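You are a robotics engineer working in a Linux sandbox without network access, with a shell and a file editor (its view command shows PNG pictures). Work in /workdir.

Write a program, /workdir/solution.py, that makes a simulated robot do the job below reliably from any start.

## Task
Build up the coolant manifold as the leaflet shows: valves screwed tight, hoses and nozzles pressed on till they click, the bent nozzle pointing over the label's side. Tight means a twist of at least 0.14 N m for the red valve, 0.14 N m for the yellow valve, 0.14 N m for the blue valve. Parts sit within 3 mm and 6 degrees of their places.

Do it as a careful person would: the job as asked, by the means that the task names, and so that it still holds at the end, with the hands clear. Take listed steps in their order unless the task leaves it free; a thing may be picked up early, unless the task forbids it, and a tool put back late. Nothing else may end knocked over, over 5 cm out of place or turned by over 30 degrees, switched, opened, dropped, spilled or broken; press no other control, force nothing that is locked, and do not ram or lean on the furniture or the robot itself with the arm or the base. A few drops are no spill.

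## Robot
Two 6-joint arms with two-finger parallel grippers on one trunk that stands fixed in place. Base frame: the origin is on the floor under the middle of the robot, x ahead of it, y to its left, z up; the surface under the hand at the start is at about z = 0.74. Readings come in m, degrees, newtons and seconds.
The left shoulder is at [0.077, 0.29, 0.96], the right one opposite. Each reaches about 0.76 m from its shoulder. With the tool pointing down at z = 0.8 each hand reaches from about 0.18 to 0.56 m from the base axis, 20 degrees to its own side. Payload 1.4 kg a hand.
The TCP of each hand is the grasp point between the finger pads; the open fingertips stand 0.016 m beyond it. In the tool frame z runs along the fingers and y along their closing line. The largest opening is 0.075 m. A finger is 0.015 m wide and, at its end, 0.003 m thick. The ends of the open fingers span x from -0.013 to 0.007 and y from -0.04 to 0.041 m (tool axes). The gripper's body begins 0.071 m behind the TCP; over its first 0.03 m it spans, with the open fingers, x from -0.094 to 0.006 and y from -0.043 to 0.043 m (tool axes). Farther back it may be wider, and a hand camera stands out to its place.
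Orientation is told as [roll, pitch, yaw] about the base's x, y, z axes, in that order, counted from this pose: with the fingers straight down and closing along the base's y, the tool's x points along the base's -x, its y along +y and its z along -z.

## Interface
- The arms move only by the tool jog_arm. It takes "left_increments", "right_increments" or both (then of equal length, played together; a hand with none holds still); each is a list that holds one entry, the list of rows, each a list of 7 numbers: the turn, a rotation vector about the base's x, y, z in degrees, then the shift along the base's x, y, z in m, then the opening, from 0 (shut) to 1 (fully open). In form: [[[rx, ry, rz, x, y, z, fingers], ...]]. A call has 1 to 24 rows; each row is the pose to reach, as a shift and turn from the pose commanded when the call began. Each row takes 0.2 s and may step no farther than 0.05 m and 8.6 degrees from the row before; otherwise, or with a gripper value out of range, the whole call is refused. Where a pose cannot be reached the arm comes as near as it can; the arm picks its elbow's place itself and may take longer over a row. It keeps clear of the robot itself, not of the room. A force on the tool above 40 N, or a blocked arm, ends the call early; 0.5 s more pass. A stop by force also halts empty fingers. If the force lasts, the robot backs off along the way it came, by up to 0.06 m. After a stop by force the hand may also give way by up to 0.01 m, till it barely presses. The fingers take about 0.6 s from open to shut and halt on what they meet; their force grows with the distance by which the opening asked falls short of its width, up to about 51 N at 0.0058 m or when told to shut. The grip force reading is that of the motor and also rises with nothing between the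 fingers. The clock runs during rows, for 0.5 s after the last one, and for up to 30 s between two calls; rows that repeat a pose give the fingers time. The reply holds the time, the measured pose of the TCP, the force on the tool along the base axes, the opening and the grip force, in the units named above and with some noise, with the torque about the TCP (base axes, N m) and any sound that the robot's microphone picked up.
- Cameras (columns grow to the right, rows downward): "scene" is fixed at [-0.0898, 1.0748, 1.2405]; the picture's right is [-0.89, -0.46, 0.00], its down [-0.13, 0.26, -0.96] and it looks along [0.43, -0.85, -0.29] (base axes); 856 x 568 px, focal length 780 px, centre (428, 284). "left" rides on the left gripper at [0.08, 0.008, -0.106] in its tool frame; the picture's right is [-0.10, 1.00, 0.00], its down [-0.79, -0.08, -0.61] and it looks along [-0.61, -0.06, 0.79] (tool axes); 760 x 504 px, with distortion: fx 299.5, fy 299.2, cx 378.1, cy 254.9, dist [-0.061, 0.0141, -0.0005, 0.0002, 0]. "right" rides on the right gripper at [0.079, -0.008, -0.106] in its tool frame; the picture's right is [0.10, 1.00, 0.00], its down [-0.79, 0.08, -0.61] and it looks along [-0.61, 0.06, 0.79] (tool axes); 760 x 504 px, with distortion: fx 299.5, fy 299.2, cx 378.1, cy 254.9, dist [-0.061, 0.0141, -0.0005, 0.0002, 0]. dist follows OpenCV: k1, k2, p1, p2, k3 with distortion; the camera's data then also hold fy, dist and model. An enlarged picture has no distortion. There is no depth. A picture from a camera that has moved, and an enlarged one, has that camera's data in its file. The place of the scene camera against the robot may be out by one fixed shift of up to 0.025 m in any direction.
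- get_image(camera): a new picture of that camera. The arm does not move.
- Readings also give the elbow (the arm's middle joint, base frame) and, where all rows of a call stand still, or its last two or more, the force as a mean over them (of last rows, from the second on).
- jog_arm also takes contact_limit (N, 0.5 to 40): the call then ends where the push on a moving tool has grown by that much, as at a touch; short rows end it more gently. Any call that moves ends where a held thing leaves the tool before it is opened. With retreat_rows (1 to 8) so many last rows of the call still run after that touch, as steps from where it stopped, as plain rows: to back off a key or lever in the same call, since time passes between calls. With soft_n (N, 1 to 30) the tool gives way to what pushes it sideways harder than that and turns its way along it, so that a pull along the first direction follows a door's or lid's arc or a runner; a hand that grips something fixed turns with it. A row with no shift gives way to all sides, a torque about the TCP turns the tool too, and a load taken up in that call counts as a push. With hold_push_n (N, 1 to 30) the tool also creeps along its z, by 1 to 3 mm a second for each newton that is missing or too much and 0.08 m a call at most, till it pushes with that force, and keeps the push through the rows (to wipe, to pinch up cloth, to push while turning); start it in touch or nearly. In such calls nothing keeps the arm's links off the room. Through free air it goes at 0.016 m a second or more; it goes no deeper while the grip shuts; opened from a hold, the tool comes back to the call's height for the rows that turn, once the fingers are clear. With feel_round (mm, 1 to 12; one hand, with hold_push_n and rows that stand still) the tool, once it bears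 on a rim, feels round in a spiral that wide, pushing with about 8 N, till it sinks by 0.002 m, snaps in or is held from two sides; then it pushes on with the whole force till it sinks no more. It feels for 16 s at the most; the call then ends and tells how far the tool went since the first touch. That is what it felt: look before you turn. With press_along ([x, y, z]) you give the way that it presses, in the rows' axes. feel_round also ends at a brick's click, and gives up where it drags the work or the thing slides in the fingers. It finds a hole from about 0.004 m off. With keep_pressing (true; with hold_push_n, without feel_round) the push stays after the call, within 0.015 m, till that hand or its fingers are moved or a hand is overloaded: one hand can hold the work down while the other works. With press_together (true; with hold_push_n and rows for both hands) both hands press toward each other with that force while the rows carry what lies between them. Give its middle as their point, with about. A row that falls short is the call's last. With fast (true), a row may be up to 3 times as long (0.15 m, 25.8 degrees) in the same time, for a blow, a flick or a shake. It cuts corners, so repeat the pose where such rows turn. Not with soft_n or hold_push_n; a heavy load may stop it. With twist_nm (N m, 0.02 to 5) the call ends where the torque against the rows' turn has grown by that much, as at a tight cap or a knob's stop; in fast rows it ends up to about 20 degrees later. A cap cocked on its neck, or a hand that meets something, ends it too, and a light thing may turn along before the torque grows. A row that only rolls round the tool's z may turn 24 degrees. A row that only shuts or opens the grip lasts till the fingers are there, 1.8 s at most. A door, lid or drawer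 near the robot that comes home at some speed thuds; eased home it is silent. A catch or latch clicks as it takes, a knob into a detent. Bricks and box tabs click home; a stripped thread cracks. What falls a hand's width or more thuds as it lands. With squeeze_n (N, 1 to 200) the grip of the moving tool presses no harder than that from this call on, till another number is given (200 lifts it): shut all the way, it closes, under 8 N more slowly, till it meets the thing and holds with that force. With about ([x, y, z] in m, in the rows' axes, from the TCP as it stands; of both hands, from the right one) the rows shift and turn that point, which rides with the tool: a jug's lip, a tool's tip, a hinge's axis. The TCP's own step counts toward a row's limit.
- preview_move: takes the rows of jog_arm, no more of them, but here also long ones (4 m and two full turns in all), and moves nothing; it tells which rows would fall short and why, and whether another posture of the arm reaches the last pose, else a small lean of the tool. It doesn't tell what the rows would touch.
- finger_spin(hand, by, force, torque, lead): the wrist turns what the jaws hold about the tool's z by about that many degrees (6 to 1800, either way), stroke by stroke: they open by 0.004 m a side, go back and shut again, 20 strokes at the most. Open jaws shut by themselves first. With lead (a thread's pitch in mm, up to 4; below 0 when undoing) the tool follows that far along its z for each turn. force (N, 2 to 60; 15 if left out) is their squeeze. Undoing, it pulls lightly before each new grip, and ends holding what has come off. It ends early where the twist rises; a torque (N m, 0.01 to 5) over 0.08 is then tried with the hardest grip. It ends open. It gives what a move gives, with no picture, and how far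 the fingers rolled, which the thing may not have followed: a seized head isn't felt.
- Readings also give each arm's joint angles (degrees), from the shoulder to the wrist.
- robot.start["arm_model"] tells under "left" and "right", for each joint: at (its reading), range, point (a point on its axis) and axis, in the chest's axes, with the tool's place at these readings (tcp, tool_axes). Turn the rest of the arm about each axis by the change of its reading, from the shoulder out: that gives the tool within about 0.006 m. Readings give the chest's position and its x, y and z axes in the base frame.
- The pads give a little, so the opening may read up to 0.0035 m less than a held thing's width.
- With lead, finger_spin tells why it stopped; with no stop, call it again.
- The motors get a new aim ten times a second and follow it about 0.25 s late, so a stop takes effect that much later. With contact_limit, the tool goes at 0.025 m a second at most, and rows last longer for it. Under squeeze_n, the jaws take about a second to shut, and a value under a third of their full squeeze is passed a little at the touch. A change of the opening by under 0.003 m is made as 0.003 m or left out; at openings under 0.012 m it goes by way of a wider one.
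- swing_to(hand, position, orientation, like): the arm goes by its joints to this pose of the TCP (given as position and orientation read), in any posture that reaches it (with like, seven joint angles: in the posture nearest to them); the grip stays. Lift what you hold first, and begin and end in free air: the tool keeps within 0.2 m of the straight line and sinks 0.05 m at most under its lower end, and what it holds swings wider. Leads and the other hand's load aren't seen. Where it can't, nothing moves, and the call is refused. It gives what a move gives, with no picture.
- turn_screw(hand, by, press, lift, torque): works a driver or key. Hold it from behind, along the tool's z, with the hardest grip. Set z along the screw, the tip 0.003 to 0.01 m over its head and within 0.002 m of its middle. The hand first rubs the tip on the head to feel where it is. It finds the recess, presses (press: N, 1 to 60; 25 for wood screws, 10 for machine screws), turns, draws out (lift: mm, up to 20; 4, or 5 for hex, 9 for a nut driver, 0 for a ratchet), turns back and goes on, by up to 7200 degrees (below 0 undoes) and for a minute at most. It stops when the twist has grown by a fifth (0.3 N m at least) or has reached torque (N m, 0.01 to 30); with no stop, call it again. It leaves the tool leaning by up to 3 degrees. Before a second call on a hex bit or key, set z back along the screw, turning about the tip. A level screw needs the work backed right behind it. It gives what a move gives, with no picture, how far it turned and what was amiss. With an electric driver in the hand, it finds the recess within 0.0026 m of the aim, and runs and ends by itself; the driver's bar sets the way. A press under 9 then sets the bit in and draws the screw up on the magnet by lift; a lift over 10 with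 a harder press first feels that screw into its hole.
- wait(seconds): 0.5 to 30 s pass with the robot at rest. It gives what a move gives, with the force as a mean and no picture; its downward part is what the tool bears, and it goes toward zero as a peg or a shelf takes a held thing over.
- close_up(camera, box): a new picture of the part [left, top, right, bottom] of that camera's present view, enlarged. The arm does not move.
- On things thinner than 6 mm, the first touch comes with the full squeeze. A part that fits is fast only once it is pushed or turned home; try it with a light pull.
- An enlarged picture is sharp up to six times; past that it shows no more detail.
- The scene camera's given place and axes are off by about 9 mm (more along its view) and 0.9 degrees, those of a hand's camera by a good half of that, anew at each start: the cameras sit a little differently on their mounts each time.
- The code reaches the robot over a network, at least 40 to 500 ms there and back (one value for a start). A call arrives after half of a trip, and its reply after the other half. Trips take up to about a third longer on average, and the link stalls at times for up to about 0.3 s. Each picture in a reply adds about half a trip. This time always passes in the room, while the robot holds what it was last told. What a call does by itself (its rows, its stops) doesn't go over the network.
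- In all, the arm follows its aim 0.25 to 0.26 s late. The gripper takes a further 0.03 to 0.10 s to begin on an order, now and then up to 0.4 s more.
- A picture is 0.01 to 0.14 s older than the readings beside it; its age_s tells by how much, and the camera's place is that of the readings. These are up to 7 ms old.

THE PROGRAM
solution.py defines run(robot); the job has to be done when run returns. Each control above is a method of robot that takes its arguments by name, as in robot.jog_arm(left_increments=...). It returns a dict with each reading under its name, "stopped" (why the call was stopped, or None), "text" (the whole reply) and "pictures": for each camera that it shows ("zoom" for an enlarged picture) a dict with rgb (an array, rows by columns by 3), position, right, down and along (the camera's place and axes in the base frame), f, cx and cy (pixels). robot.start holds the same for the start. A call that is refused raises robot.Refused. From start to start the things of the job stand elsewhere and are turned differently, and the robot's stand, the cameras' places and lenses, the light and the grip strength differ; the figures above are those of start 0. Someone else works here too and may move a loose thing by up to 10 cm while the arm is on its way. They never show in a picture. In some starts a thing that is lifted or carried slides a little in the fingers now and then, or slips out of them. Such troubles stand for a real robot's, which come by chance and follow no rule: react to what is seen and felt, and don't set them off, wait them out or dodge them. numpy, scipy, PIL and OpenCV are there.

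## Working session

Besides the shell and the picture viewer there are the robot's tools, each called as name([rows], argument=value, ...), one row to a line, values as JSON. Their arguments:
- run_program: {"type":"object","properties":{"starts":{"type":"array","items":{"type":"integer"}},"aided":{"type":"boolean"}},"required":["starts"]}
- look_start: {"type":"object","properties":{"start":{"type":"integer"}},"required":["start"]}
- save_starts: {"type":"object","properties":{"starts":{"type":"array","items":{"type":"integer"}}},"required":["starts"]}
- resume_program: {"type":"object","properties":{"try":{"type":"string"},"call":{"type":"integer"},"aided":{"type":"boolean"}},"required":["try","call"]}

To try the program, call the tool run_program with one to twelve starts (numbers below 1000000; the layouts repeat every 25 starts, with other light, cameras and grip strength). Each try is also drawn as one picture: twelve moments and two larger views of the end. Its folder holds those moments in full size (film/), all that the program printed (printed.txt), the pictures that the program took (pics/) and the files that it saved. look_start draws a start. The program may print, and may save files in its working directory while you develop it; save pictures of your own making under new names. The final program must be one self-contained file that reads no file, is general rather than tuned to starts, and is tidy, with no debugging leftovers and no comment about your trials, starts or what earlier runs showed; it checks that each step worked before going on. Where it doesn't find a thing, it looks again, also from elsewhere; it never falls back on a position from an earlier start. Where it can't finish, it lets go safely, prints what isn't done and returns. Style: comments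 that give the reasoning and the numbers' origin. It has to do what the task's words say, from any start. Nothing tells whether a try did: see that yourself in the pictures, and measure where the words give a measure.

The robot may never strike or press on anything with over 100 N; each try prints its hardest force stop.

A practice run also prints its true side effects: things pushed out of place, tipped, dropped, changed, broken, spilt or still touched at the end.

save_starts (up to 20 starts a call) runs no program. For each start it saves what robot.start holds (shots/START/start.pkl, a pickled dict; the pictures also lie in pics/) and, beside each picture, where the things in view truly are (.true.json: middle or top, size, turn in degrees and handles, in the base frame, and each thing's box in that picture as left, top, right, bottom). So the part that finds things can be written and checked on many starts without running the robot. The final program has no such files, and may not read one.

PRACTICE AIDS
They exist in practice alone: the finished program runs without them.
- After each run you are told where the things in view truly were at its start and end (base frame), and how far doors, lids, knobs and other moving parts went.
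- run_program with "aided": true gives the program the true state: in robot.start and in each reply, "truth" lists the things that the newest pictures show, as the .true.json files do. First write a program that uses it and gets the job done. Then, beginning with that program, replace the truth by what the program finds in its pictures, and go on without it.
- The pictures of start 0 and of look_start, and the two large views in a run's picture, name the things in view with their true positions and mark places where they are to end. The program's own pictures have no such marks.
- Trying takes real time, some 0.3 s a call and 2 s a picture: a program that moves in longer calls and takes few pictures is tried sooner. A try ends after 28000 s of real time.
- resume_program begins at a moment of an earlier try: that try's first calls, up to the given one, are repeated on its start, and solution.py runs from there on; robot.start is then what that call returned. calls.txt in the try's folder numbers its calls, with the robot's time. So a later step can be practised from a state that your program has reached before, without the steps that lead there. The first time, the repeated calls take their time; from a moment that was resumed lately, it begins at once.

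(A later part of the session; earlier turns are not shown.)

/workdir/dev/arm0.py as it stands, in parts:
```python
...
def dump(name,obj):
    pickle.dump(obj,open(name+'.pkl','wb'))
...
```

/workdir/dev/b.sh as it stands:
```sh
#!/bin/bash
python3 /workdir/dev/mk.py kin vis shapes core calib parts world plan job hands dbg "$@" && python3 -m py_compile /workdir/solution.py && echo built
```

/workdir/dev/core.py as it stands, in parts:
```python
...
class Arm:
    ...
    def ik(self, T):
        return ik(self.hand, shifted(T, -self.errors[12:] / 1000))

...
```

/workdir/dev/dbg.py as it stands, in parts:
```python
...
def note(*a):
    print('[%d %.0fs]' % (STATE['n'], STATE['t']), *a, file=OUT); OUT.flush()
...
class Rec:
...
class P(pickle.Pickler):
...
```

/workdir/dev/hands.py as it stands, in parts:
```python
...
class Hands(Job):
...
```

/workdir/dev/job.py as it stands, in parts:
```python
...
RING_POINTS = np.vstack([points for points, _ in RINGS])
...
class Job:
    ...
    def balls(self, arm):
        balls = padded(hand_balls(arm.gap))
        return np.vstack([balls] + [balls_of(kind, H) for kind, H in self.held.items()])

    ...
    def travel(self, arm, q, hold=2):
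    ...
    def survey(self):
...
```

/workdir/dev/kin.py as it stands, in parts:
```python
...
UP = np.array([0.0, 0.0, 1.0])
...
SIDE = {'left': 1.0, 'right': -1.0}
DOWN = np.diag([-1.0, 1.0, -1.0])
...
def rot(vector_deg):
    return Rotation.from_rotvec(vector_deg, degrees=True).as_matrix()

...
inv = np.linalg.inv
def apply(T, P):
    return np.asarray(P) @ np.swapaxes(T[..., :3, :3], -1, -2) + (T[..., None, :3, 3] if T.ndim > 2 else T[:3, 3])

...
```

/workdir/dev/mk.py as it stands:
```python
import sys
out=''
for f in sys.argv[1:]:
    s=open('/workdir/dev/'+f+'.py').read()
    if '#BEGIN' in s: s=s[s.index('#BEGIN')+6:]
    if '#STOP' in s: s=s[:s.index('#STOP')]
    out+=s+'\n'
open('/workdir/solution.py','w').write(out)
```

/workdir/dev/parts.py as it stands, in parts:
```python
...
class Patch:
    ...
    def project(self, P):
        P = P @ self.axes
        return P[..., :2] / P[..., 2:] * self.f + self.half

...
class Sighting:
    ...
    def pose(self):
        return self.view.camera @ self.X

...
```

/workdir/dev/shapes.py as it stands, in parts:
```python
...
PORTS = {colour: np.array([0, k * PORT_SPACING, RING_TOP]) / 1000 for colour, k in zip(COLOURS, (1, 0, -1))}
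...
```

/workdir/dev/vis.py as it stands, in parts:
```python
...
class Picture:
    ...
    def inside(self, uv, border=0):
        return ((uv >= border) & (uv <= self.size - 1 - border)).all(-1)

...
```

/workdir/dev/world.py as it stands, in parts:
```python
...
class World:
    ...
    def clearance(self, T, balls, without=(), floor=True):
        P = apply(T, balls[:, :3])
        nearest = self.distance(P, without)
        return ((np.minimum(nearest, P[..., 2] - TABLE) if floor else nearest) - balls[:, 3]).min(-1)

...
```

run_program(starts=[2,3,6,7])

```text
start 2: the program ran to its end; ended at 152 s after 77 calls; force stops 0; side effects: coolant valve2 is still touched; picture: runs/020_start2/film.png
truly, at the start (base frame, m): red valve middle [0.33, 0.248, 0.753], turned 64.0 degrees; long jointed hose middle [0.644, -0.34, 0.798], turned -63.0 degrees; jet nozzle middle [0.451, -0.064, 0.748], turned 175.0 degrees; yellow valve middle [0.446, 0.356, 0.753], turned -123.0 degrees; short jointed hose middle [0.454, -0.282, 0.751], turned 132.0 degrees; fan nozzle middle [0.476, -0.393, 0.749], turned -67.0 degrees; blue valve middle [0.467, 0.045, 0.753], turned -65.0 degrees; medium jointed hose middle [0.656, -0.103, 0.751], turned 66.0 degrees; bent nozzle middle [0.451, 0.141, 0.749], turned -104.0 degrees; valve block middle [0.52, 0.28, 0.748], turned -90.0 degrees; hose board middle [0.617, -0.286, 0.751], turned -63.0 degrees; leaflet middle [0.721, 0.229, 0.873], turned -84.0 degrees
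truly, at the end (base frame, m): red valve middle [0.33, 0.248, 0.753], turned 64.0 degrees; long jointed hose middle [0.644, -0.34, 0.798], turned -63.0 degrees; jet nozzle middle [0.451, -0.064, 0.748], turned 175.0 degrees; yellow valve middle [0.446, 0.356, 0.753], turned -123.0 degrees; short jointed hose middle [0.454, -0.282, 0.751], turned 132.0 degrees; fan nozzle middle [0.476, -0.393, 0.749], turned -67.0 degrees; blue valve middle [0.53, -0.055, 0.826], turned -178.0 degrees; medium jointed hose middle [0.656, -0.103, 0.751], turned 66.0 degrees; bent nozzle middle [0.451, 0.141, 0.749], turned -104.0 degrees; hose board middle [0.617, -0.286, 0.751], turned -63.0 degrees; leaflet middle [0.721, 0.229, 0.873], turned -84.0 degrees; valve block middle [0.52, 0.28, 0.748], turned -90.0 degrees

start 3: the program ran to its end; ended at 123 s after 75 calls; force stops 0; side effects: coolant valve1 is still touched; picture: runs/020_start3/film.png
truly, at the start (base frame, m): red valve middle [0.386, 0.175, 0.753], turned 60.0 degrees; long jointed hose middle [0.593, -0.269, 0.798], turned -65.0 degrees; jet nozzle middle [0.573, -0.077, 0.748], turned 151.0 degrees; yellow valve middle [0.329, 0.341, 0.753], turned -129.0 degrees; short jointed hose middle [0.426, -0.325, 0.751], turned 59.0 degrees; fan nozzle middle [0.545, 0.035, 0.749], turned -101.0 degrees; blue valve middle [0.541, 0.398, 0.753], turned -77.0 degrees; medium jointed hose middle [0.413, -0.005, 0.751], turned -130.0 degrees; bent nozzle middle [0.34, 0.089, 0.749], turned 79.0 degrees; valve block middle [0.47, 0.33, 0.748], turned -90.0 degrees; hose board middle [0.567, -0.215, 0.751], turned -65.0 degrees; leaflet middle [0.734, 0.146, 0.873], turned -85.0 degrees;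 scrap tray middle [0.46, 0.56, 0.754], turned -90.0 degrees
truly, at the end (base frame, m): red valve middle [0.386, 0.175, 0.753], turned 60.0 degrees; long jointed hose middle [0.593, -0.269, 0.798], turned -65.0 degrees; jet nozzle middle [0.573, -0.077, 0.748], turned 151.0 degrees; yellow valve middle [0.474, 0.073, 0.815], turned 73.0 degrees; short jointed hose middle [0.426, -0.325, 0.751], turned 59.0 degrees; fan nozzle middle [0.545, 0.035, 0.749], turned -101.0 degrees; blue valve middle [0.541, 0.398, 0.753], turned -77.0 degrees; medium jointed hose middle [0.413, -0.005, 0.751], turned -130.0 degrees; bent nozzle middle [0.34, 0.089, 0.749], turned 79.0 degrees; valve block middle [0.47, 0.33, 0.748], turned -90.0 degrees; leaflet middle [0.734, 0.146, 0.873], turned -85.0 degrees; hose board middle [0.567, -0.215, 0.751], turned -65.0 degrees

start 6: the program ran to its end; ended at 112 s after 76 calls; force stops 0; side effects: coolant valve2 is still touched; picture: runs/020_start6/film.png
truly, at the start (base frame, m): red valve middle [0.54, 0.26, 0.753], turned -166.0 degrees; long jointed hose middle [0.527, -0.283, 0.798], turned -95.0 degrees; jet nozzle middle [0.614, -0.023, 0.748], turned -141.0 degrees; yellow valve middle [0.389, -0.044, 0.753], turned 142.0 degrees; short jointed hose middle [0.424, -0.338, 0.751], turned 25.0 degrees; fan nozzle middle [0.636, -0.191, 0.749], turned -39.0 degrees; blue valve middle [0.335, 0.366, 0.753], turned 140.0 degrees; medium jointed hose middle [0.387, -0.204, 0.751], turned -18.0 degrees; bent nozzle middle [0.553, 0.032, 0.749], turned 30.0 degrees; valve block middle [0.47, 0.28, 0.748], turned -90.0 degrees; hose board middle [0.531, -0.223, 0.751], turned -95.0 degrees; scrap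 tray middle [0.46, 0.51, 0.754], turned -90.0 degrees
truly, at the end (base frame, m): red valve middle [0.54, 0.26, 0.753], turned -166.0 degrees; long jointed hose middle [0.527, -0.283, 0.798], turned -95.0 degrees; jet nozzle middle [0.614, -0.023, 0.748], turned -141.0 degrees; yellow valve middle [0.389, -0.044, 0.753], turned 142.0 degrees; short jointed hose middle [0.424, -0.338, 0.751], turned 25.0 degrees; fan nozzle middle [0.636, -0.191, 0.749], turned -39.0 degrees; blue valve middle [0.479, -0.051, 0.829], turned 171.0 degrees; medium jointed hose middle [0.387, -0.204, 0.751], turned -18.0 degrees; bent nozzle middle [0.553, 0.032, 0.749], turned 30.0 degrees; hose board middle [0.531, -0.223, 0.751], turned -95.0 degrees; valve block middle [0.47, 0.28, 0.748], turned -90.0 degrees; leaflet middle [0.8, 0.074, 0.873], turned -91.0 degrees

start 7: the program ran to its end; ended at 132 s after 79 calls; force stops 0; side effects: coolant valve1 is still touched; picture: runs/020_start7/film.png
truly, at the start (base frame, m): red valve middle [0.568, 0.348, 0.753], turned -77.0 degrees; long jointed hose middle [0.612, -0.334, 0.798], turned -103.0 degrees; jet nozzle middle [0.577, 0.049, 0.748], turned -10.0 degrees; yellow valve middle [0.392, 0.02, 0.753], turned 118.0 degrees; short jointed hose middle [0.401, -0.033, 0.751], turned -48.0 degrees; fan nozzle middle [0.447, -0.226, 0.749], turned 90.0 degrees; blue valve middle [0.472, 0.12, 0.753], turned 25.0 degrees; medium jointed hose middle [0.434, -0.446, 0.751], turned -7.0 degrees; bent nozzle middle [0.372, -0.328, 0.749], turned 33.0 degrees; valve block middle [0.47, 0.23, 0.748], turned -90.0 degrees; hose board middle [0.626, -0.275, 0.751], turned -103.0 degrees; scrap tray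 middle [0.46, 0.46, 0.754], turned -90.0 degrees
truly, at the end (base frame, m): red valve middle [0.568, 0.348, 0.753], turned -77.0 degrees; long jointed hose middle [0.612, -0.334, 0.798], turned -103.0 degrees; jet nozzle middle [0.577, 0.049, 0.748], turned -10.0 degrees; yellow valve middle [0.477, -0.026, 0.817], turned 106.0 degrees; short jointed hose middle [0.401, -0.033, 0.751], turned -48.0 degrees; fan nozzle middle [0.447, -0.226, 0.749], turned 90.0 degrees; blue valve middle [0.472, 0.12, 0.753], turned 25.0 degrees; medium jointed hose middle [0.434, -0.446, 0.751], turned -7.0 degrees; bent nozzle middle [0.372, -0.328, 0.749], turned 33.0 degrees; valve block middle [0.47, 0.23, 0.748], turned -90.0 degrees; leaflet middle [0.768, 0.066, 0.873], turned -84.0 degrees; hose board middle [0.626, -0.275, 0.751], turned -103.0 degrees
```

```bash
cd /workdir/runs; for s in 2 3 6 7; do echo == $s; cat 020_start$s/out.txt; done; ls 020_start3; tail -32 020_start3/replies.txt; rm -f /tmp/m.png; python3 ../dev/mont.py /tmp/m.png 4 480 $(for s in 3 7 6 ; do ls 020_start$s/v*sight.jpg | tail -1; ls 020_start$s/v*held.jpg | head -1;  ls 020_start$s/v*held.jpg | tail -1; ls 020_start$s/v*aim.jpg | tail -1; done) || cat ../dev/mont.py
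```

```text
== 2
[46 84s] checkpoint survey
[46 84s] red valve (np.float64(26.801640060356338), 'left', np.float64(65.0))
[46 84s] yellow valve (np.float64(32.92195411345082), 'left', np.float64(65.0))
[46 84s] blue valve (np.float64(25.719031648446403), 'left', np.float64(65.0))
[49 108s] sight blue valve True [0.77 0.97 1.  ] [-1.4  1.2 -7. ]
[52 113s] over [17.3  2.5 10.2 -1.6 -4.6  4.5]
[53 115s] down [-21.7  -6.6 -19.1   4.9   7.8 -10.4] None [-1.7  2.5  0.3]
[55 118s] down [ 8.3  2.2  7.9  0.4 -2.8  1.4] [-1.2  2.7  0.2]
[56 120s] shut 0.0207 0.0248 58.3 [-1.7  2.3 -0.2]
[57 122s] lifted 0.0207 None
[58 122s] held blue valve 0.92 [  2.7 -30.2   0.    2.4  -0.2  -1.3] [ 3.  10.2  0.2  0.5  0.1  0.1]
[58 122s] checkpoint picked
[58 122s] fitting [10.58] [10.]
[65 136s] held blue valve 0.9 [ 1.3 -4.1  0.   0.5 -0.3  0.1] [ 5.8 18.1  0.2  0.9  0.2  0.1]
[65 136s] aim 0.07 [ 0.5  0.1 -0.5  0.7 -2.7  0. ] [13.7 13.9  8.8  1.4  0.5  1.2]
[65 136s] part in seat frame [15.19  1.78  1.53 -2.2   6.94 17.27]
[71 144s] held blue valve 0.84 [ 3.4  6.8  0.   0.3 -0.3 -0.1] [ 6.8 19.2  0.2  0.9  0.2  0.1]
[71 144s] aim 0.07 [ 0.5 -0.2 -0.5  0.6 -2.3  0.4] [10.4 13.9  8.5  1.4  0.6  0.6]
[71 144s] part in seat frame [-0.2  -1.58  7.71  1.15 -0.7  14.08]
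[77 151s] held blue valve 0.8 [ 4.6  1.2 -0.  -0.  -0.3  0. ] [ 6.7 19.   0.2  1.   0.2  0.1]
[77 151s] aim 0.03 [ 0.  -0.2 -3.5  1.  -1.8  0.4] [11.3 13.9 12.6  1.4  0.6  0.6]
[77 151s] part in seat frame [ 1.01 -2.56  5.48  0.25 -0.85 14.81]
[77 151s] checkpoint over
== 3
[46 68s] checkpoint survey
[46 68s] red valve (np.float64(46.2795313641816), 'left', np.float64(-50.0))
[46 68s] yellow valve (np.float64(21.61176529721021), 'left', np.float64(55.0))
[46 68s] blue valve (np.float64(45.07263711762806), 'left', np.float64(-45.0))
[49 92s] sight yellow valve True [0.83 0.97 1.  ] [-2.9  1.9 -6.8]
[52 96s] over [-3.6 -5.7 -3.  -1.4 -2.5 -0.3]
[53 98s] down [ 1.5  6.4  1.   0.7  0.6 -0.3] None [0.5 0.  1.3]
[53 98s] down [ 1.5  6.4  1.   0.7  0.6 -0.3] [0.5 0.  1.3]
[54 99s] shut 0.0206 0.0248 54.5 [-0.7 -0.2  1. ]
[55 101s] lifted 0.0206 None
[56 101s] held yellow valve 0.92 [-28.1 -34.8  -0.    4.6  -1.    1.6] [ 3.4 14.1  0.2  0.6  0.1  0.1]
[56 101s] checkpoint picked
[56 101s] fitting [9.59] [260.]
[63 111s] held yellow valve 0.81 [-1.5 -3.3 -0.   0.6  0.1  0.3] [ 5.4 21.1  0.2  0.9  0.2  0.1]
[63 111s] aim 0.97 [ 0.   0.7  7.   0.9  2.1 -5.1] [ 4.4 13.   6.4  0.5  1.2  0.5]
[63 111s] part in seat frame [ 15.36 -10.07  -5.83   2.59  -2.39  25.45]
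[69 117s] held yellow valve 0.82 [-1.1 -1.9  0.  -0.   0.1 -0. ] [ 4.6 18.5  0.2  0.8  0.2  0.1]
[69 117s] aim 0.08 [-0.2  0.   2.9  0.4  0.2 -0.3] [10.4 13.9  8.6  0.6  1.5  0.9]
[69 117s] part in seat frame [-4.06 -4.4   8.29 -2.74  0.06  9.48]
[75 123s] held yellow valve 0.8 [-1.1  0.9  0.   0.1  0.1 -0. ] [ 4.7 19.7  0.2  0.9  0.2  0.1]
[75 123s] aim 0.33 [13.9  1.5  2.5  1.1  0.1 -2.6] [ 5.9 13.6  7.9  0.6  1.5  0.6]
[75 123s] part in seat frame [-4.91 -8.09 -1.29 -0.58 -4.33 11.21]
[75 123s] checkpoint over
== 6
[46 62s] checkpoint survey
[46 62s] red valve (np.float64(47.9885484273197), 'left', np.float64(-50.0))
[46 62s] yellow valve (np.float64(inf), 'left', np.float64(80.0))
[46 62s] blue valve (np.float64(29.947471995336354), 'left', np.float64(65.0))
[49 82s] sight blue valve True [0.77 0.9  1.  ] [ 2.   1.6 -3.5]
[51 84s] sight blue valve True [0.77 0.85 1.  ] [-0.  -1.8 -0.7]
[54 88s] over [-5.6  4.4  4.7 -0.   0.2 -0.5]
[55 89s] down [-11.    3.7  -0.9   1.2   3.5   0.3] None [0.9 0.5 0.6]
[56 90s] down [ 4.9  0.7 -3.8  0.3 -0.1  0.7] [-2.  -0.5  0.8]
[57 92s] shut 0.0206 0.0248 54.0 [-2.4 -0.9  1.9]
[58 94s] lifted 0.0206 None
[59 94s] held blue valve 0.75 [ 2.6 13.6 -0.   1.4  0.1 -0.2] [ 3.3 15.9  0.2  0.7  0.1  0.1]
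[59 94s] checkpoint picked
[59 94s] fitting [inf] [0.]
[66 104s] held blue valve 0.78 [ 3.5  3.6 -0.   0.6  0.1  0.2] [ 7.6 27.2  0.2  1.1  0.2  0.2]
[66 104s] aim 0.02 [ 0.3  0.1  0.2 -0.1  0.1 -0. ] [12.  13.9 13.5  1.8  1.1  1. ]
[66 104s] part in seat frame [-2.82 -0.13 -0.56  2.6  -2.02 24.22]
[70 107s] held blue valve 0.77 [ 0.9  0.5 -0.   0.   0.   0. ] [ 7.4 25.1  0.2  1.   0.2  0.2]
[70 107s] aim 0.0 [ 0.5 -0.2  0.  -0.   0.1 -0.2] [10.  13.8 13.5  1.8  0.9  0.4]
[70 107s] part in seat frame [-4.21 -0.53  2.75 -0.28 -0.44 13.68]
[76 112s] held blue valve 0.75 [-0.   2.2  0.  -0.   0.   0.1] [ 7.4 27.1  0.2  1.1  0.2  0.3]
[76 112s] aim 0.03 [-0.8  0.   0.3 -0.1  0.5  0.1] [11.5 13.9 13.5  1.8  1.   0.4]
[76 112s] part in seat frame [-2.2  -1.4  -3.53  1.65 -2.45 14.63]
[76 112s] checkpoint over
== 7
[46 70s] checkpoint survey
[46 70s] red valve (np.float64(inf), 'left', np.float64(110.0))
[46 70s] yellow valve (np.float64(32.77809794458771), 'left', np.float64(50.0))
[46 70s] blue valve (np.float64(inf), 'left', np.float64(95.0))
[50 96s] sight yellow valve True [0.85 0.93 1.  ] [-1.7 -2.  -5.1]
[52 98s] sight yellow valve True [0.73 0.98 1.  ] [1.7 1.5 1. ]
[55 102s] over [ 7.9  1.5  6.7 -0.5 -0.1 -0.1]
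[56 104s] down [-9.4  1.1 -2.8  1.1  4.  -0.8] None [-0.9  0.3  0.7]
[57 105s] down [-0.8  1.4  0.5 -0.2  0.4 -0.3] [0.2 0.3 0.7]
[58 107s] shut 0.0203 0.0248 57.5 [ 0.2 -0.7  1.9]
[59 109s] lifted 0.0203 None
[60 109s] held yellow valve 0.83 [23.6  4.9 -0.   3.2  1.3  3.3] [ 4.1 13.8  0.2  0.6  0.1  0.1]
[60 109s] checkpoint picked
[60 109s] fitting [10.57] [250.]
[67 119s] held yellow valve 0.82 [19.4  4.  -0.   0.6  0.7 -0. ] [ 6.4 21.5  0.2  1.   0.2  0.2]
[67 119s] aim 1.0 [ 4.6  2.3 -1.   1.7  0.4 -4. ] [ 4.4 12.9  6.5  0.6  1.1  0.5]
[67 119s] part in seat frame [-15.87   1.07  -0.2    1.84  -5.91  23.72]
[73 125s] held yellow valve 0.82 [19.9  1.  -0.   0.3  0.7 -0.1] [ 6.3 24.1  0.2  1.1  0.2  0.2]
[73 125s] aim 0.03 [ 0.9  0.2 -2.1  0.6 -0.7  0.1] [11.1 13.9 11.8  1.3  1.4  1. ]
[73 125s] part in seat frame [-3.2   4.25  8.69 -2.29  3.3  10.63]
[79 132s] held yellow valve 0.84 [20.5 -1.6 -0.  -0.2  0.7  0.1] [ 5.5 22.4  0.2  1.   0.2  0.2]
[79 132s] aim 0.29 [13.4  1.1 -0.6  1.7 -0.6 -2.8] [ 5.6 13.5  8.4  0.6  1.2  0.6]
[79 132s] part in seat frame [-0.81 -9.33  5.06 -0.45 -3.14 12.32]
[79 132s] checkpoint over
calls.txt
ck_over.pkl
ck_picked.pkl
ck_survey.pkl
d049_sight.pkl
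d056_held.pkl
d063_aim.pkl
d063_held.pkl
d069_aim.pkl
d069_held.pkl
d075_aim.pkl
d075_held.pkl
film
film.png
out.txt
pics
printed.txt
replies.txt
solution.py
v049_sight.jpg
v056_held.jpg
v063_aim.jpg
v063_held.jpg
v069_aim.jpg
v069_held.jpg
v075_aim.jpg
v075_held.jpg
right_torque: [-0.04, -0.04, -0.05]
right_finger_gap: 0.0751
right_gripper_force: 0.0
right_joint angles: [-35.3, -0.3, 0.0, 101.1, 70.9, 91.3, 1.0]
right_elbow: [0.0751, -0.311, 1.224]
left joints allow a turn about the tool's z of: [30.0, -210.0]
chest position: [-0.0, -0.0002, 0.9598]
chest axes: [[1.0, 0.0, 0.0], [0.0, 1.0, 0.0], [0.0, 0.0, 1.0]]
### 74 wait {'seconds': 0.5} 
 time: 122.8
left_position: [0.4745, 0.0812, 0.8253]
left_orientation: [6.0, -56.6, -105.7]
left_force: [1.5, 0.7, -1.5]
left_mean force: [1.63, 0.25, -1.1]
left_torque: [-0.02, -0.01, 0.01]
left_finger_gap: 0.0206
left_gripper_force: 54.2
left_joint angles: [13.7, 45.6, 0.0, 86.1, 40.5, 33.5, -84.6]
left_elbow: [0.2628, 0.251, 1.1449]
right_position: [0.2719, -0.4535, 0.993]
right_orientation: [-1.1, -8.3, -36.3]
right_force: [1.9, -1.2, -0.3]
right_mean force: [0.62, -0.37, 0.34]
right_torque: [-0.01, -0.05, -0.02]
right_finger_gap: 0.0751
right_gripper_force: 0.0
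right_joint angles: [-35.3, -0.3, 0.0, 101.1, 70.9, 91.3, 1.0]
right_elbow: [0.0751, -0.311, 1.224]
chest position: [-0.0, -0.0002, 0.9598]
chest axes: [[1.0, 0.0, 0.0], [0.0, 1.0, 0.0], [0.0, 0.0, 1.0]]
### 75 close_up {'camera': 'left', 'box': [183, 58, 566, 312]} 
 1.90 times; it has an f, cx and cy of its own
import sys, numpy as np
from PIL import Image, ImageDraw
def mont(files,out,cols=2,w=640,crop=None,rot=False):
    ims=[]
    for f in files:
        im=Image.open(f).convert('RGB') if isinstance(f,str) else Image.fromarray(f)
        if crop: im=im.crop(crop)
        if rot: im=im.rotate(180)
        im=im.resize((w,int(im.height*w/im.width)),Image.LANCZOS)
        if isinstance(f,str): ImageDraw.Draw(im).text((3,3),'/'.join(f.split('/')[-3:]).replace('/pics',''),fill=(255,255,0))
        ims.append(im)
    h=max(i.height for i in ims); rows=(len(ims)+cols-1)//cols
    M=Image.new('RGB',(w*cols,h*rows))
    for k,i in enumerate(ims): M.paste(i,((k%cols)*w,(k//cols)*h))
    M.save(out)
if __name__=='__main__':
    a=sys.argv[1:]
    crop=None
    if a[0].startswith('crop='): crop=tuple(int(x) for x in a.pop(0)[5:].split(','))
    mont(a[2:],'/tmp/m.png',int(a[0]),int(a[1]),crop)Traceback (most recent call last):
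  File "/workdir/runs/../dev/mont.py", line 20, in <module>
    mont(a[2:],'/tmp/m.png',int(a[0]),int(a[1]),crop)
                            ~~~^^^^^^
ValueError: invalid literal for int() with base 10: '/tmp/m.png'
```

```bash
cd /workdir/runs; rm -f /tmp/m.png; python3 ../dev/mont.py 4 480 $(for s in 3 7 6 ; do ls 020_start$s/v*sight.jpg | tail -1; ls 020_start$s/v*held.jpg | head -1;  ls 020_start$s/v*aim.jpg | head -1; ls 020_start$s/v*aim.jpg | tail -1; done)
```

```text
(no output)
```

View /tmp/m.png

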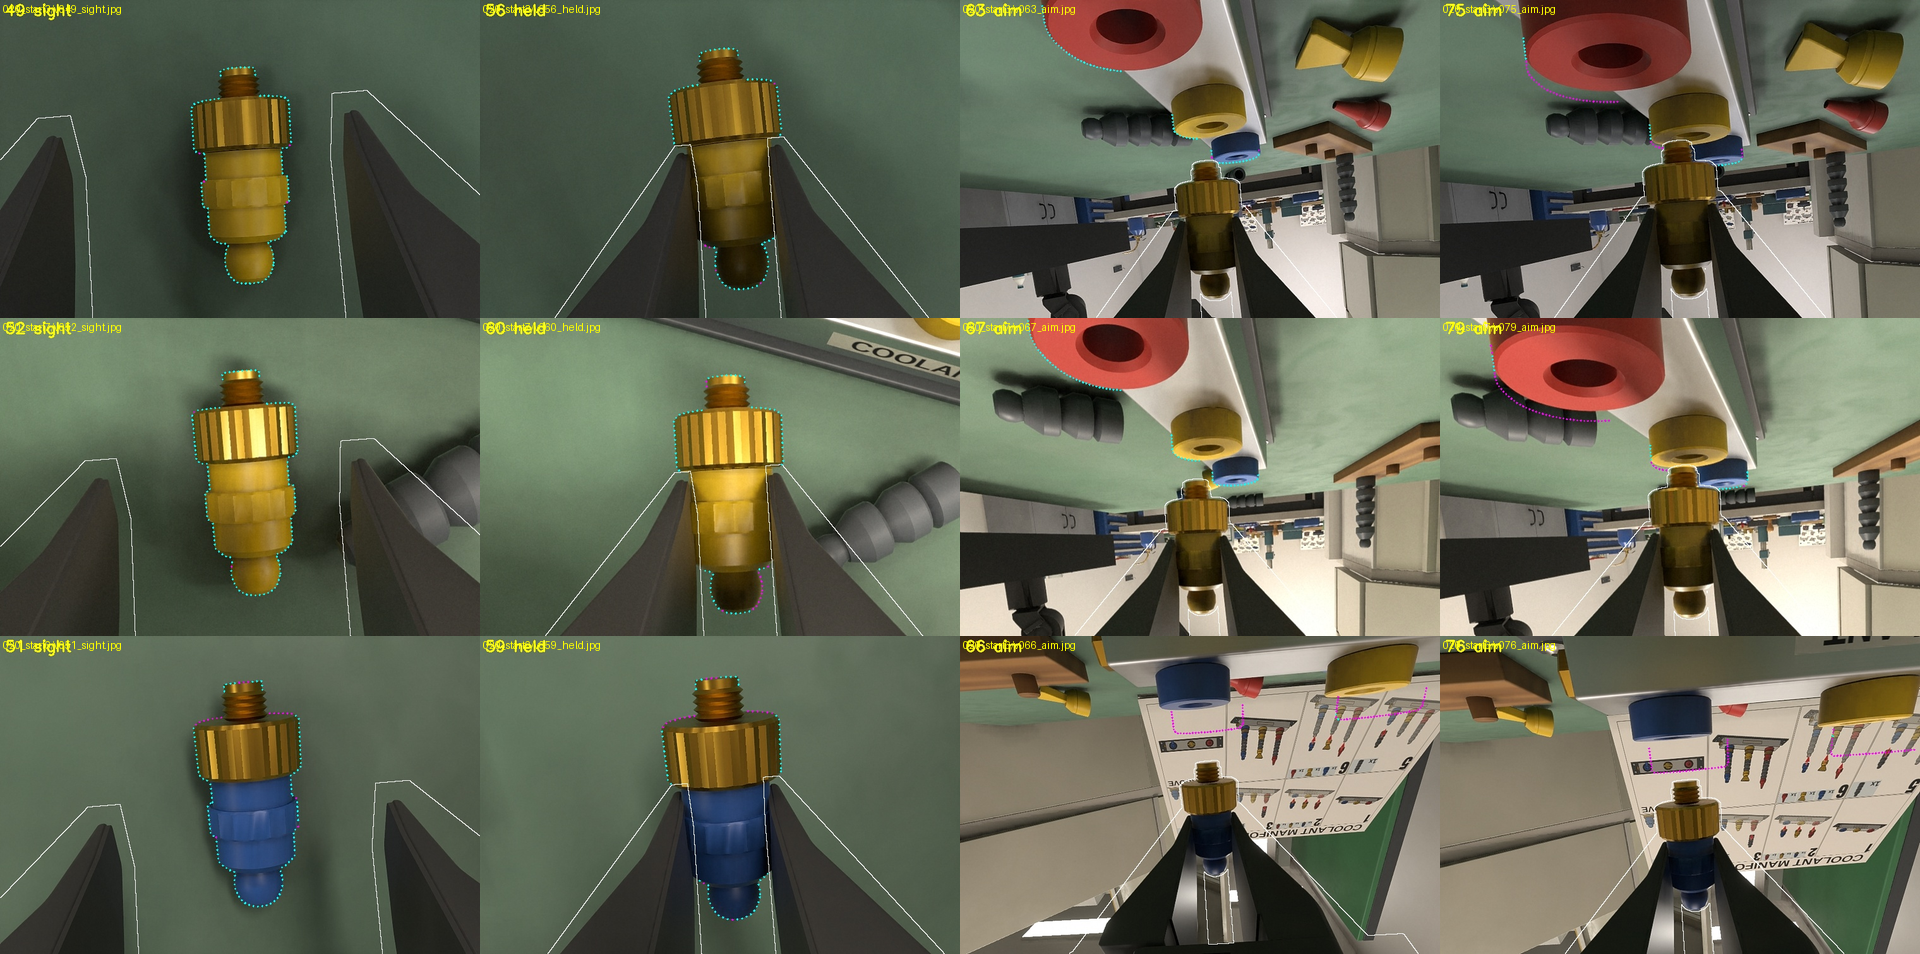

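```bash
cd /workdir/dev; cat > x2.py <<'E'
def raw(v): return dict(hand=v.arm.hand,gap=v.gap,way=v.way,read=v.read,jpg=cv2.imencode('.jpg',v.rgb.astype('u1'),[cv2.IMWRITE_JPEG_QUALITY,97])[1],f=v.f,centre=v.centre,dist=v.dist)
def run(robot):
    try: go(Rec(robot))
    except Exception: note(traceback.format_exc())
def go(robot):
    log=[]; old=Arm.look
    def look(a,points=None,border=0.01):
        v=old(a,points,border); log.append(('wide' if points is None else 'zoom',raw(v))); return v
    Arm.look=look
    J=Hands(robot); J.survey(); M=J.world.manifold; rng=np.random.default_rng(1); ports=apply(M,np.array(list(PORTS.values())))
    for a in J.arms[::-1]:
        n=60000; s=SIDE[a.hand]
        R=rot(np.outer(rng.uniform(-125,125,n),UP))@rot(np.outer(rng.uniform(-35,35,n),[1,0,0]))@rot(np.outer(-rng.uniform(-40,80,n),[0,1,0]))@DOWN
        T=pose(R,np.c_[rng.uniform(0.25,0.62,n),rng.uniform(-0.2,0.3,n),rng.uniform(0.785,0.88,n)])
        q,m=a.ik(T); P=apply(inv(T@a.mount),ports); uv=a.lens.project(P)
        vis=a.lens.inside(uv,45)&(P[...,2]>0.08)&((uv[...,1]<250)|(np.abs(uv[...,0]-378)<35))
        ok=(m>10)&(vis.sum(1)>=2)&(P[...,2].max(1)<0.36)&((T@a.mount)[:,2,3]>0.81)
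        q,T=q[ok][:1500],T[ok][:1500]; ok=J.world.clearance(T,J.balls(a))>0.03; q=q[ok]; note(len(q))
        used=[x[0] for x in J.calibration.sightings[a]]
        for _ in range(18): used.append(q[np.linalg.norm(q[:,None]-np.array(used),axis=2).min(1).argmax()])
        todo=used[-18:]
        while todo:
            i=int(np.argmin([np.linalg.norm(x-a.q) for x in todo])); x=todo.pop(i)
            J.travel(a,x,hold=3); a.look(apply(M,RING_POINTS),0.02); log[-1]=('low',log[-1][1])
    pickle.dump(dict(log=log,start={k:v for k,v in robot.start.items()}),open('log.pkl','wb'))
E
./b.sh x2
```

```text
built
```

run_program(starts=[3,6,7,8])

```text
start 3: the program ran to its end; ended at 206 s after 119 calls; force stops 0; side effects: none; picture: runs/021_start3/film.png
truly, at the start (base frame, m): red valve middle [0.386, 0.175, 0.753], turned 60.0 degrees; long jointed hose middle [0.593, -0.269, 0.798], turned -65.0 degrees; jet nozzle middle [0.573, -0.077, 0.748], turned 151.0 degrees; yellow valve middle [0.329, 0.341, 0.753], turned -129.0 degrees; short jointed hose middle [0.426, -0.325, 0.751], turned 59.0 degrees; fan nozzle middle [0.545, 0.035, 0.749], turned -101.0 degrees; blue valve middle [0.541, 0.398, 0.753], turned -77.0 degrees; medium jointed hose middle [0.413, -0.005, 0.751], turned -130.0 degrees; bent nozzle middle [0.34, 0.089, 0.749], turned 79.0 degrees; valve block middle [0.47, 0.33, 0.748], turned -90.0 degrees; hose board middle [0.567, -0.215, 0.751], turned -65.0 degrees; leaflet middle [0.734, 0.146, 0.873], turned -85.0 degrees; scrap tray middle [0.46, 0.56, 0.754], turned -90.0 degrees
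truly, at the end (base frame, m): red valve middle [0.386, 0.175, 0.753], turned 60.0 degrees; long jointed hose middle [0.593, -0.269, 0.798], turned -65.0 degrees; jet nozzle middle [0.573, -0.077, 0.748], turned 151.0 degrees; yellow valve middle [0.329, 0.341, 0.753], turned -129.0 degrees; short jointed hose middle [0.426, -0.325, 0.751], turned 59.0 degrees; fan nozzle middle [0.545, 0.035, 0.749], turned -101.0 degrees; blue valve middle [0.541, 0.398, 0.753], turned -77.0 degrees; medium jointed hose middle [0.339, 0.027, 0.751], turned 73.0 degrees; bent nozzle middle [0.34, 0.089, 0.749], turned 79.0 degrees; valve block middle [0.47, 0.33, 0.748], turned -90.0 degrees; scrap tray middle [0.46, 0.56, 0.754], turned -90.0 degrees

start 6: the program ran to its end; ended at 190 s after 121 calls; force stops 0; side effects: none; picture: runs/021_start6/film.png
truly, at the start (base frame, m): red valve middle [0.54, 0.26, 0.753], turned -166.0 degrees; long jointed hose middle [0.527, -0.283, 0.798], turned -95.0 degrees; jet nozzle middle [0.614, -0.023, 0.748], turned -141.0 degrees; yellow valve middle [0.389, -0.044, 0.753], turned 142.0 degrees; short jointed hose middle [0.424, -0.338, 0.751], turned 25.0 degrees; fan nozzle middle [0.636, -0.191, 0.749], turned -39.0 degrees; blue valve middle [0.335, 0.366, 0.753], turned 140.0 degrees; medium jointed hose middle [0.387, -0.204, 0.751], turned -18.0 degrees; bent nozzle middle [0.553, 0.032, 0.749], turned 30.0 degrees; valve block middle [0.47, 0.28, 0.748], turned -90.0 degrees; hose board middle [0.531, -0.223, 0.751], turned -95.0 degrees; scrap tray middle [0.46, 0.51, 0.754], turned -90.0 degrees
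truly, at the end (base frame, m): red valve middle [0.54, 0.26, 0.753], turned -166.0 degrees; long jointed hose middle [0.527, -0.283, 0.798], turned -95.0 degrees; jet nozzle middle [0.614, -0.023, 0.748], turned -141.0 degrees; yellow valve middle [0.389, -0.044, 0.753], turned 142.0 degrees; short jointed hose middle [0.424, -0.338, 0.751], turned 25.0 degrees; fan nozzle middle [0.636, -0.191, 0.749], turned -39.0 degrees; blue valve middle [0.335, 0.366, 0.753], turned 140.0 degrees; medium jointed hose middle [0.387, -0.204, 0.751], turned -18.0 degrees; bent nozzle middle [0.553, 0.032, 0.749], turned 30.0 degrees; valve block middle [0.47, 0.28, 0.748], turned -90.0 degrees; scrap tray middle [0.46, 0.51, 0.754], turned -90.0 degrees; hose board middle [0.531, -0.223, 0.751], turned -95.0 degrees

start 7: the program ran to its end; ended at 213 s after 119 calls; force stops 0; side effects: none; picture: runs/021_start7/film.png
truly, at the start (base frame, m): red valve middle [0.568, 0.348, 0.753], turned -77.0 degrees; long jointed hose middle [0.612, -0.334, 0.798], turned -103.0 degrees; jet nozzle middle [0.577, 0.049, 0.748], turned -10.0 degrees; yellow valve middle [0.392, 0.02, 0.753], turned 118.0 degrees; short jointed hose middle [0.401, -0.033, 0.751], turned -48.0 degrees; fan nozzle middle [0.447, -0.226, 0.749], turned 90.0 degrees; blue valve middle [0.472, 0.12, 0.753], turned 25.0 degrees; medium jointed hose middle [0.434, -0.446, 0.751], turned -7.0 degrees; bent nozzle middle [0.372, -0.328, 0.749], turned 33.0 degrees; valve block middle [0.47, 0.23, 0.748], turned -90.0 degrees; hose board middle [0.626, -0.275, 0.751], turned -103.0 degrees; scrap tray middle [0.46, 0.46, 0.754], turned -90.0 degrees
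truly, at the end (base frame, m): red valve middle [0.568, 0.348, 0.753], turned -77.0 degrees; long jointed hose middle [0.612, -0.334, 0.798], turned -103.0 degrees; jet nozzle middle [0.577, 0.049, 0.748], turned -10.0 degrees; yellow valve middle [0.392, 0.02, 0.753], turned 118.0 degrees; short jointed hose middle [0.401, -0.033, 0.751], turned -48.0 degrees; fan nozzle middle [0.447, -0.226, 0.749], turned 90.0 degrees; blue valve middle [0.472, 0.12, 0.753], turned 25.0 degrees; medium jointed hose middle [0.434, -0.446, 0.751], turned -7.0 degrees; bent nozzle middle [0.372, -0.328, 0.749], turned 33.0 degrees; valve block middle [0.47, 0.23, 0.748], turned -90.0 degrees; scrap tray middle [0.46, 0.46, 0.754], turned -90.0 degrees; leaflet middle [0.768, 0.066, 0.873], turned -84.0 degrees; cone head middle [0.44, 0.62, 0.784], turned -90.0 degrees; rusty bearing middle [0.54, 0.63, 0.746], turned -90.0 degrees

start 8: the program ran to its end; ended at 215 s after 119 calls; force stops 0; side effects: none; picture: runs/021_start8/film.png
truly, at the start (base frame, m): red valve middle [0.585, 0.248, 0.753], turned -75.0 degrees; long jointed hose middle [0.558, -0.319, 0.798], turned -90.0 degrees; jet nozzle middle [0.374, -0.038, 0.748], turned 118.0 degrees; yellow valve middle [0.536, -0.035, 0.753], turned -119.0 degrees; short jointed hose middle [0.648, -0.366, 0.751], turned -121.0 degrees; fan nozzle middle [0.596, -0.124, 0.749], turned 51.0 degrees; blue valve middle [0.521, 0.086, 0.753], turned 134.0 degrees; medium jointed hose middle [0.45, -0.436, 0.751], turned 143.0 degrees; bent nozzle middle [0.407, -0.272, 0.749], turned -174.0 degrees; valve block middle [0.47, 0.23, 0.748], turned -90.0 degrees
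truly, at the end (base frame, m): red valve middle [0.585, 0.248, 0.753], turned -75.0 degrees; long jointed hose middle [0.558, -0.319, 0.798], turned -90.0 degrees; jet nozzle middle [0.374, -0.038, 0.748], turned 118.0 degrees; yellow valve middle [0.536, -0.035, 0.753], turned -119.0 degrees; short jointed hose middle [0.648, -0.366, 0.751], turned -121.0 degrees; fan nozzle middle [0.596, -0.124, 0.749], turned 51.0 degrees; blue valve middle [0.521, 0.086, 0.753], turned 134.0 degrees; medium jointed hose middle [0.45, -0.436, 0.751], turned 143.0 degrees; bent nozzle middle [0.407, -0.272, 0.749], turned -174.0 degrees; valve block middle [0.47, 0.23, 0.748], turned -90.0 degrees; leaflet middle [0.761, 0.12, 0.873], turned -88.0 degrees; hose board middle [0.558, -0.259, 0.751], turned -90.0 degrees; scrap tray middle [0.46, 0.46, 0.754], turned -90.0 degrees
```

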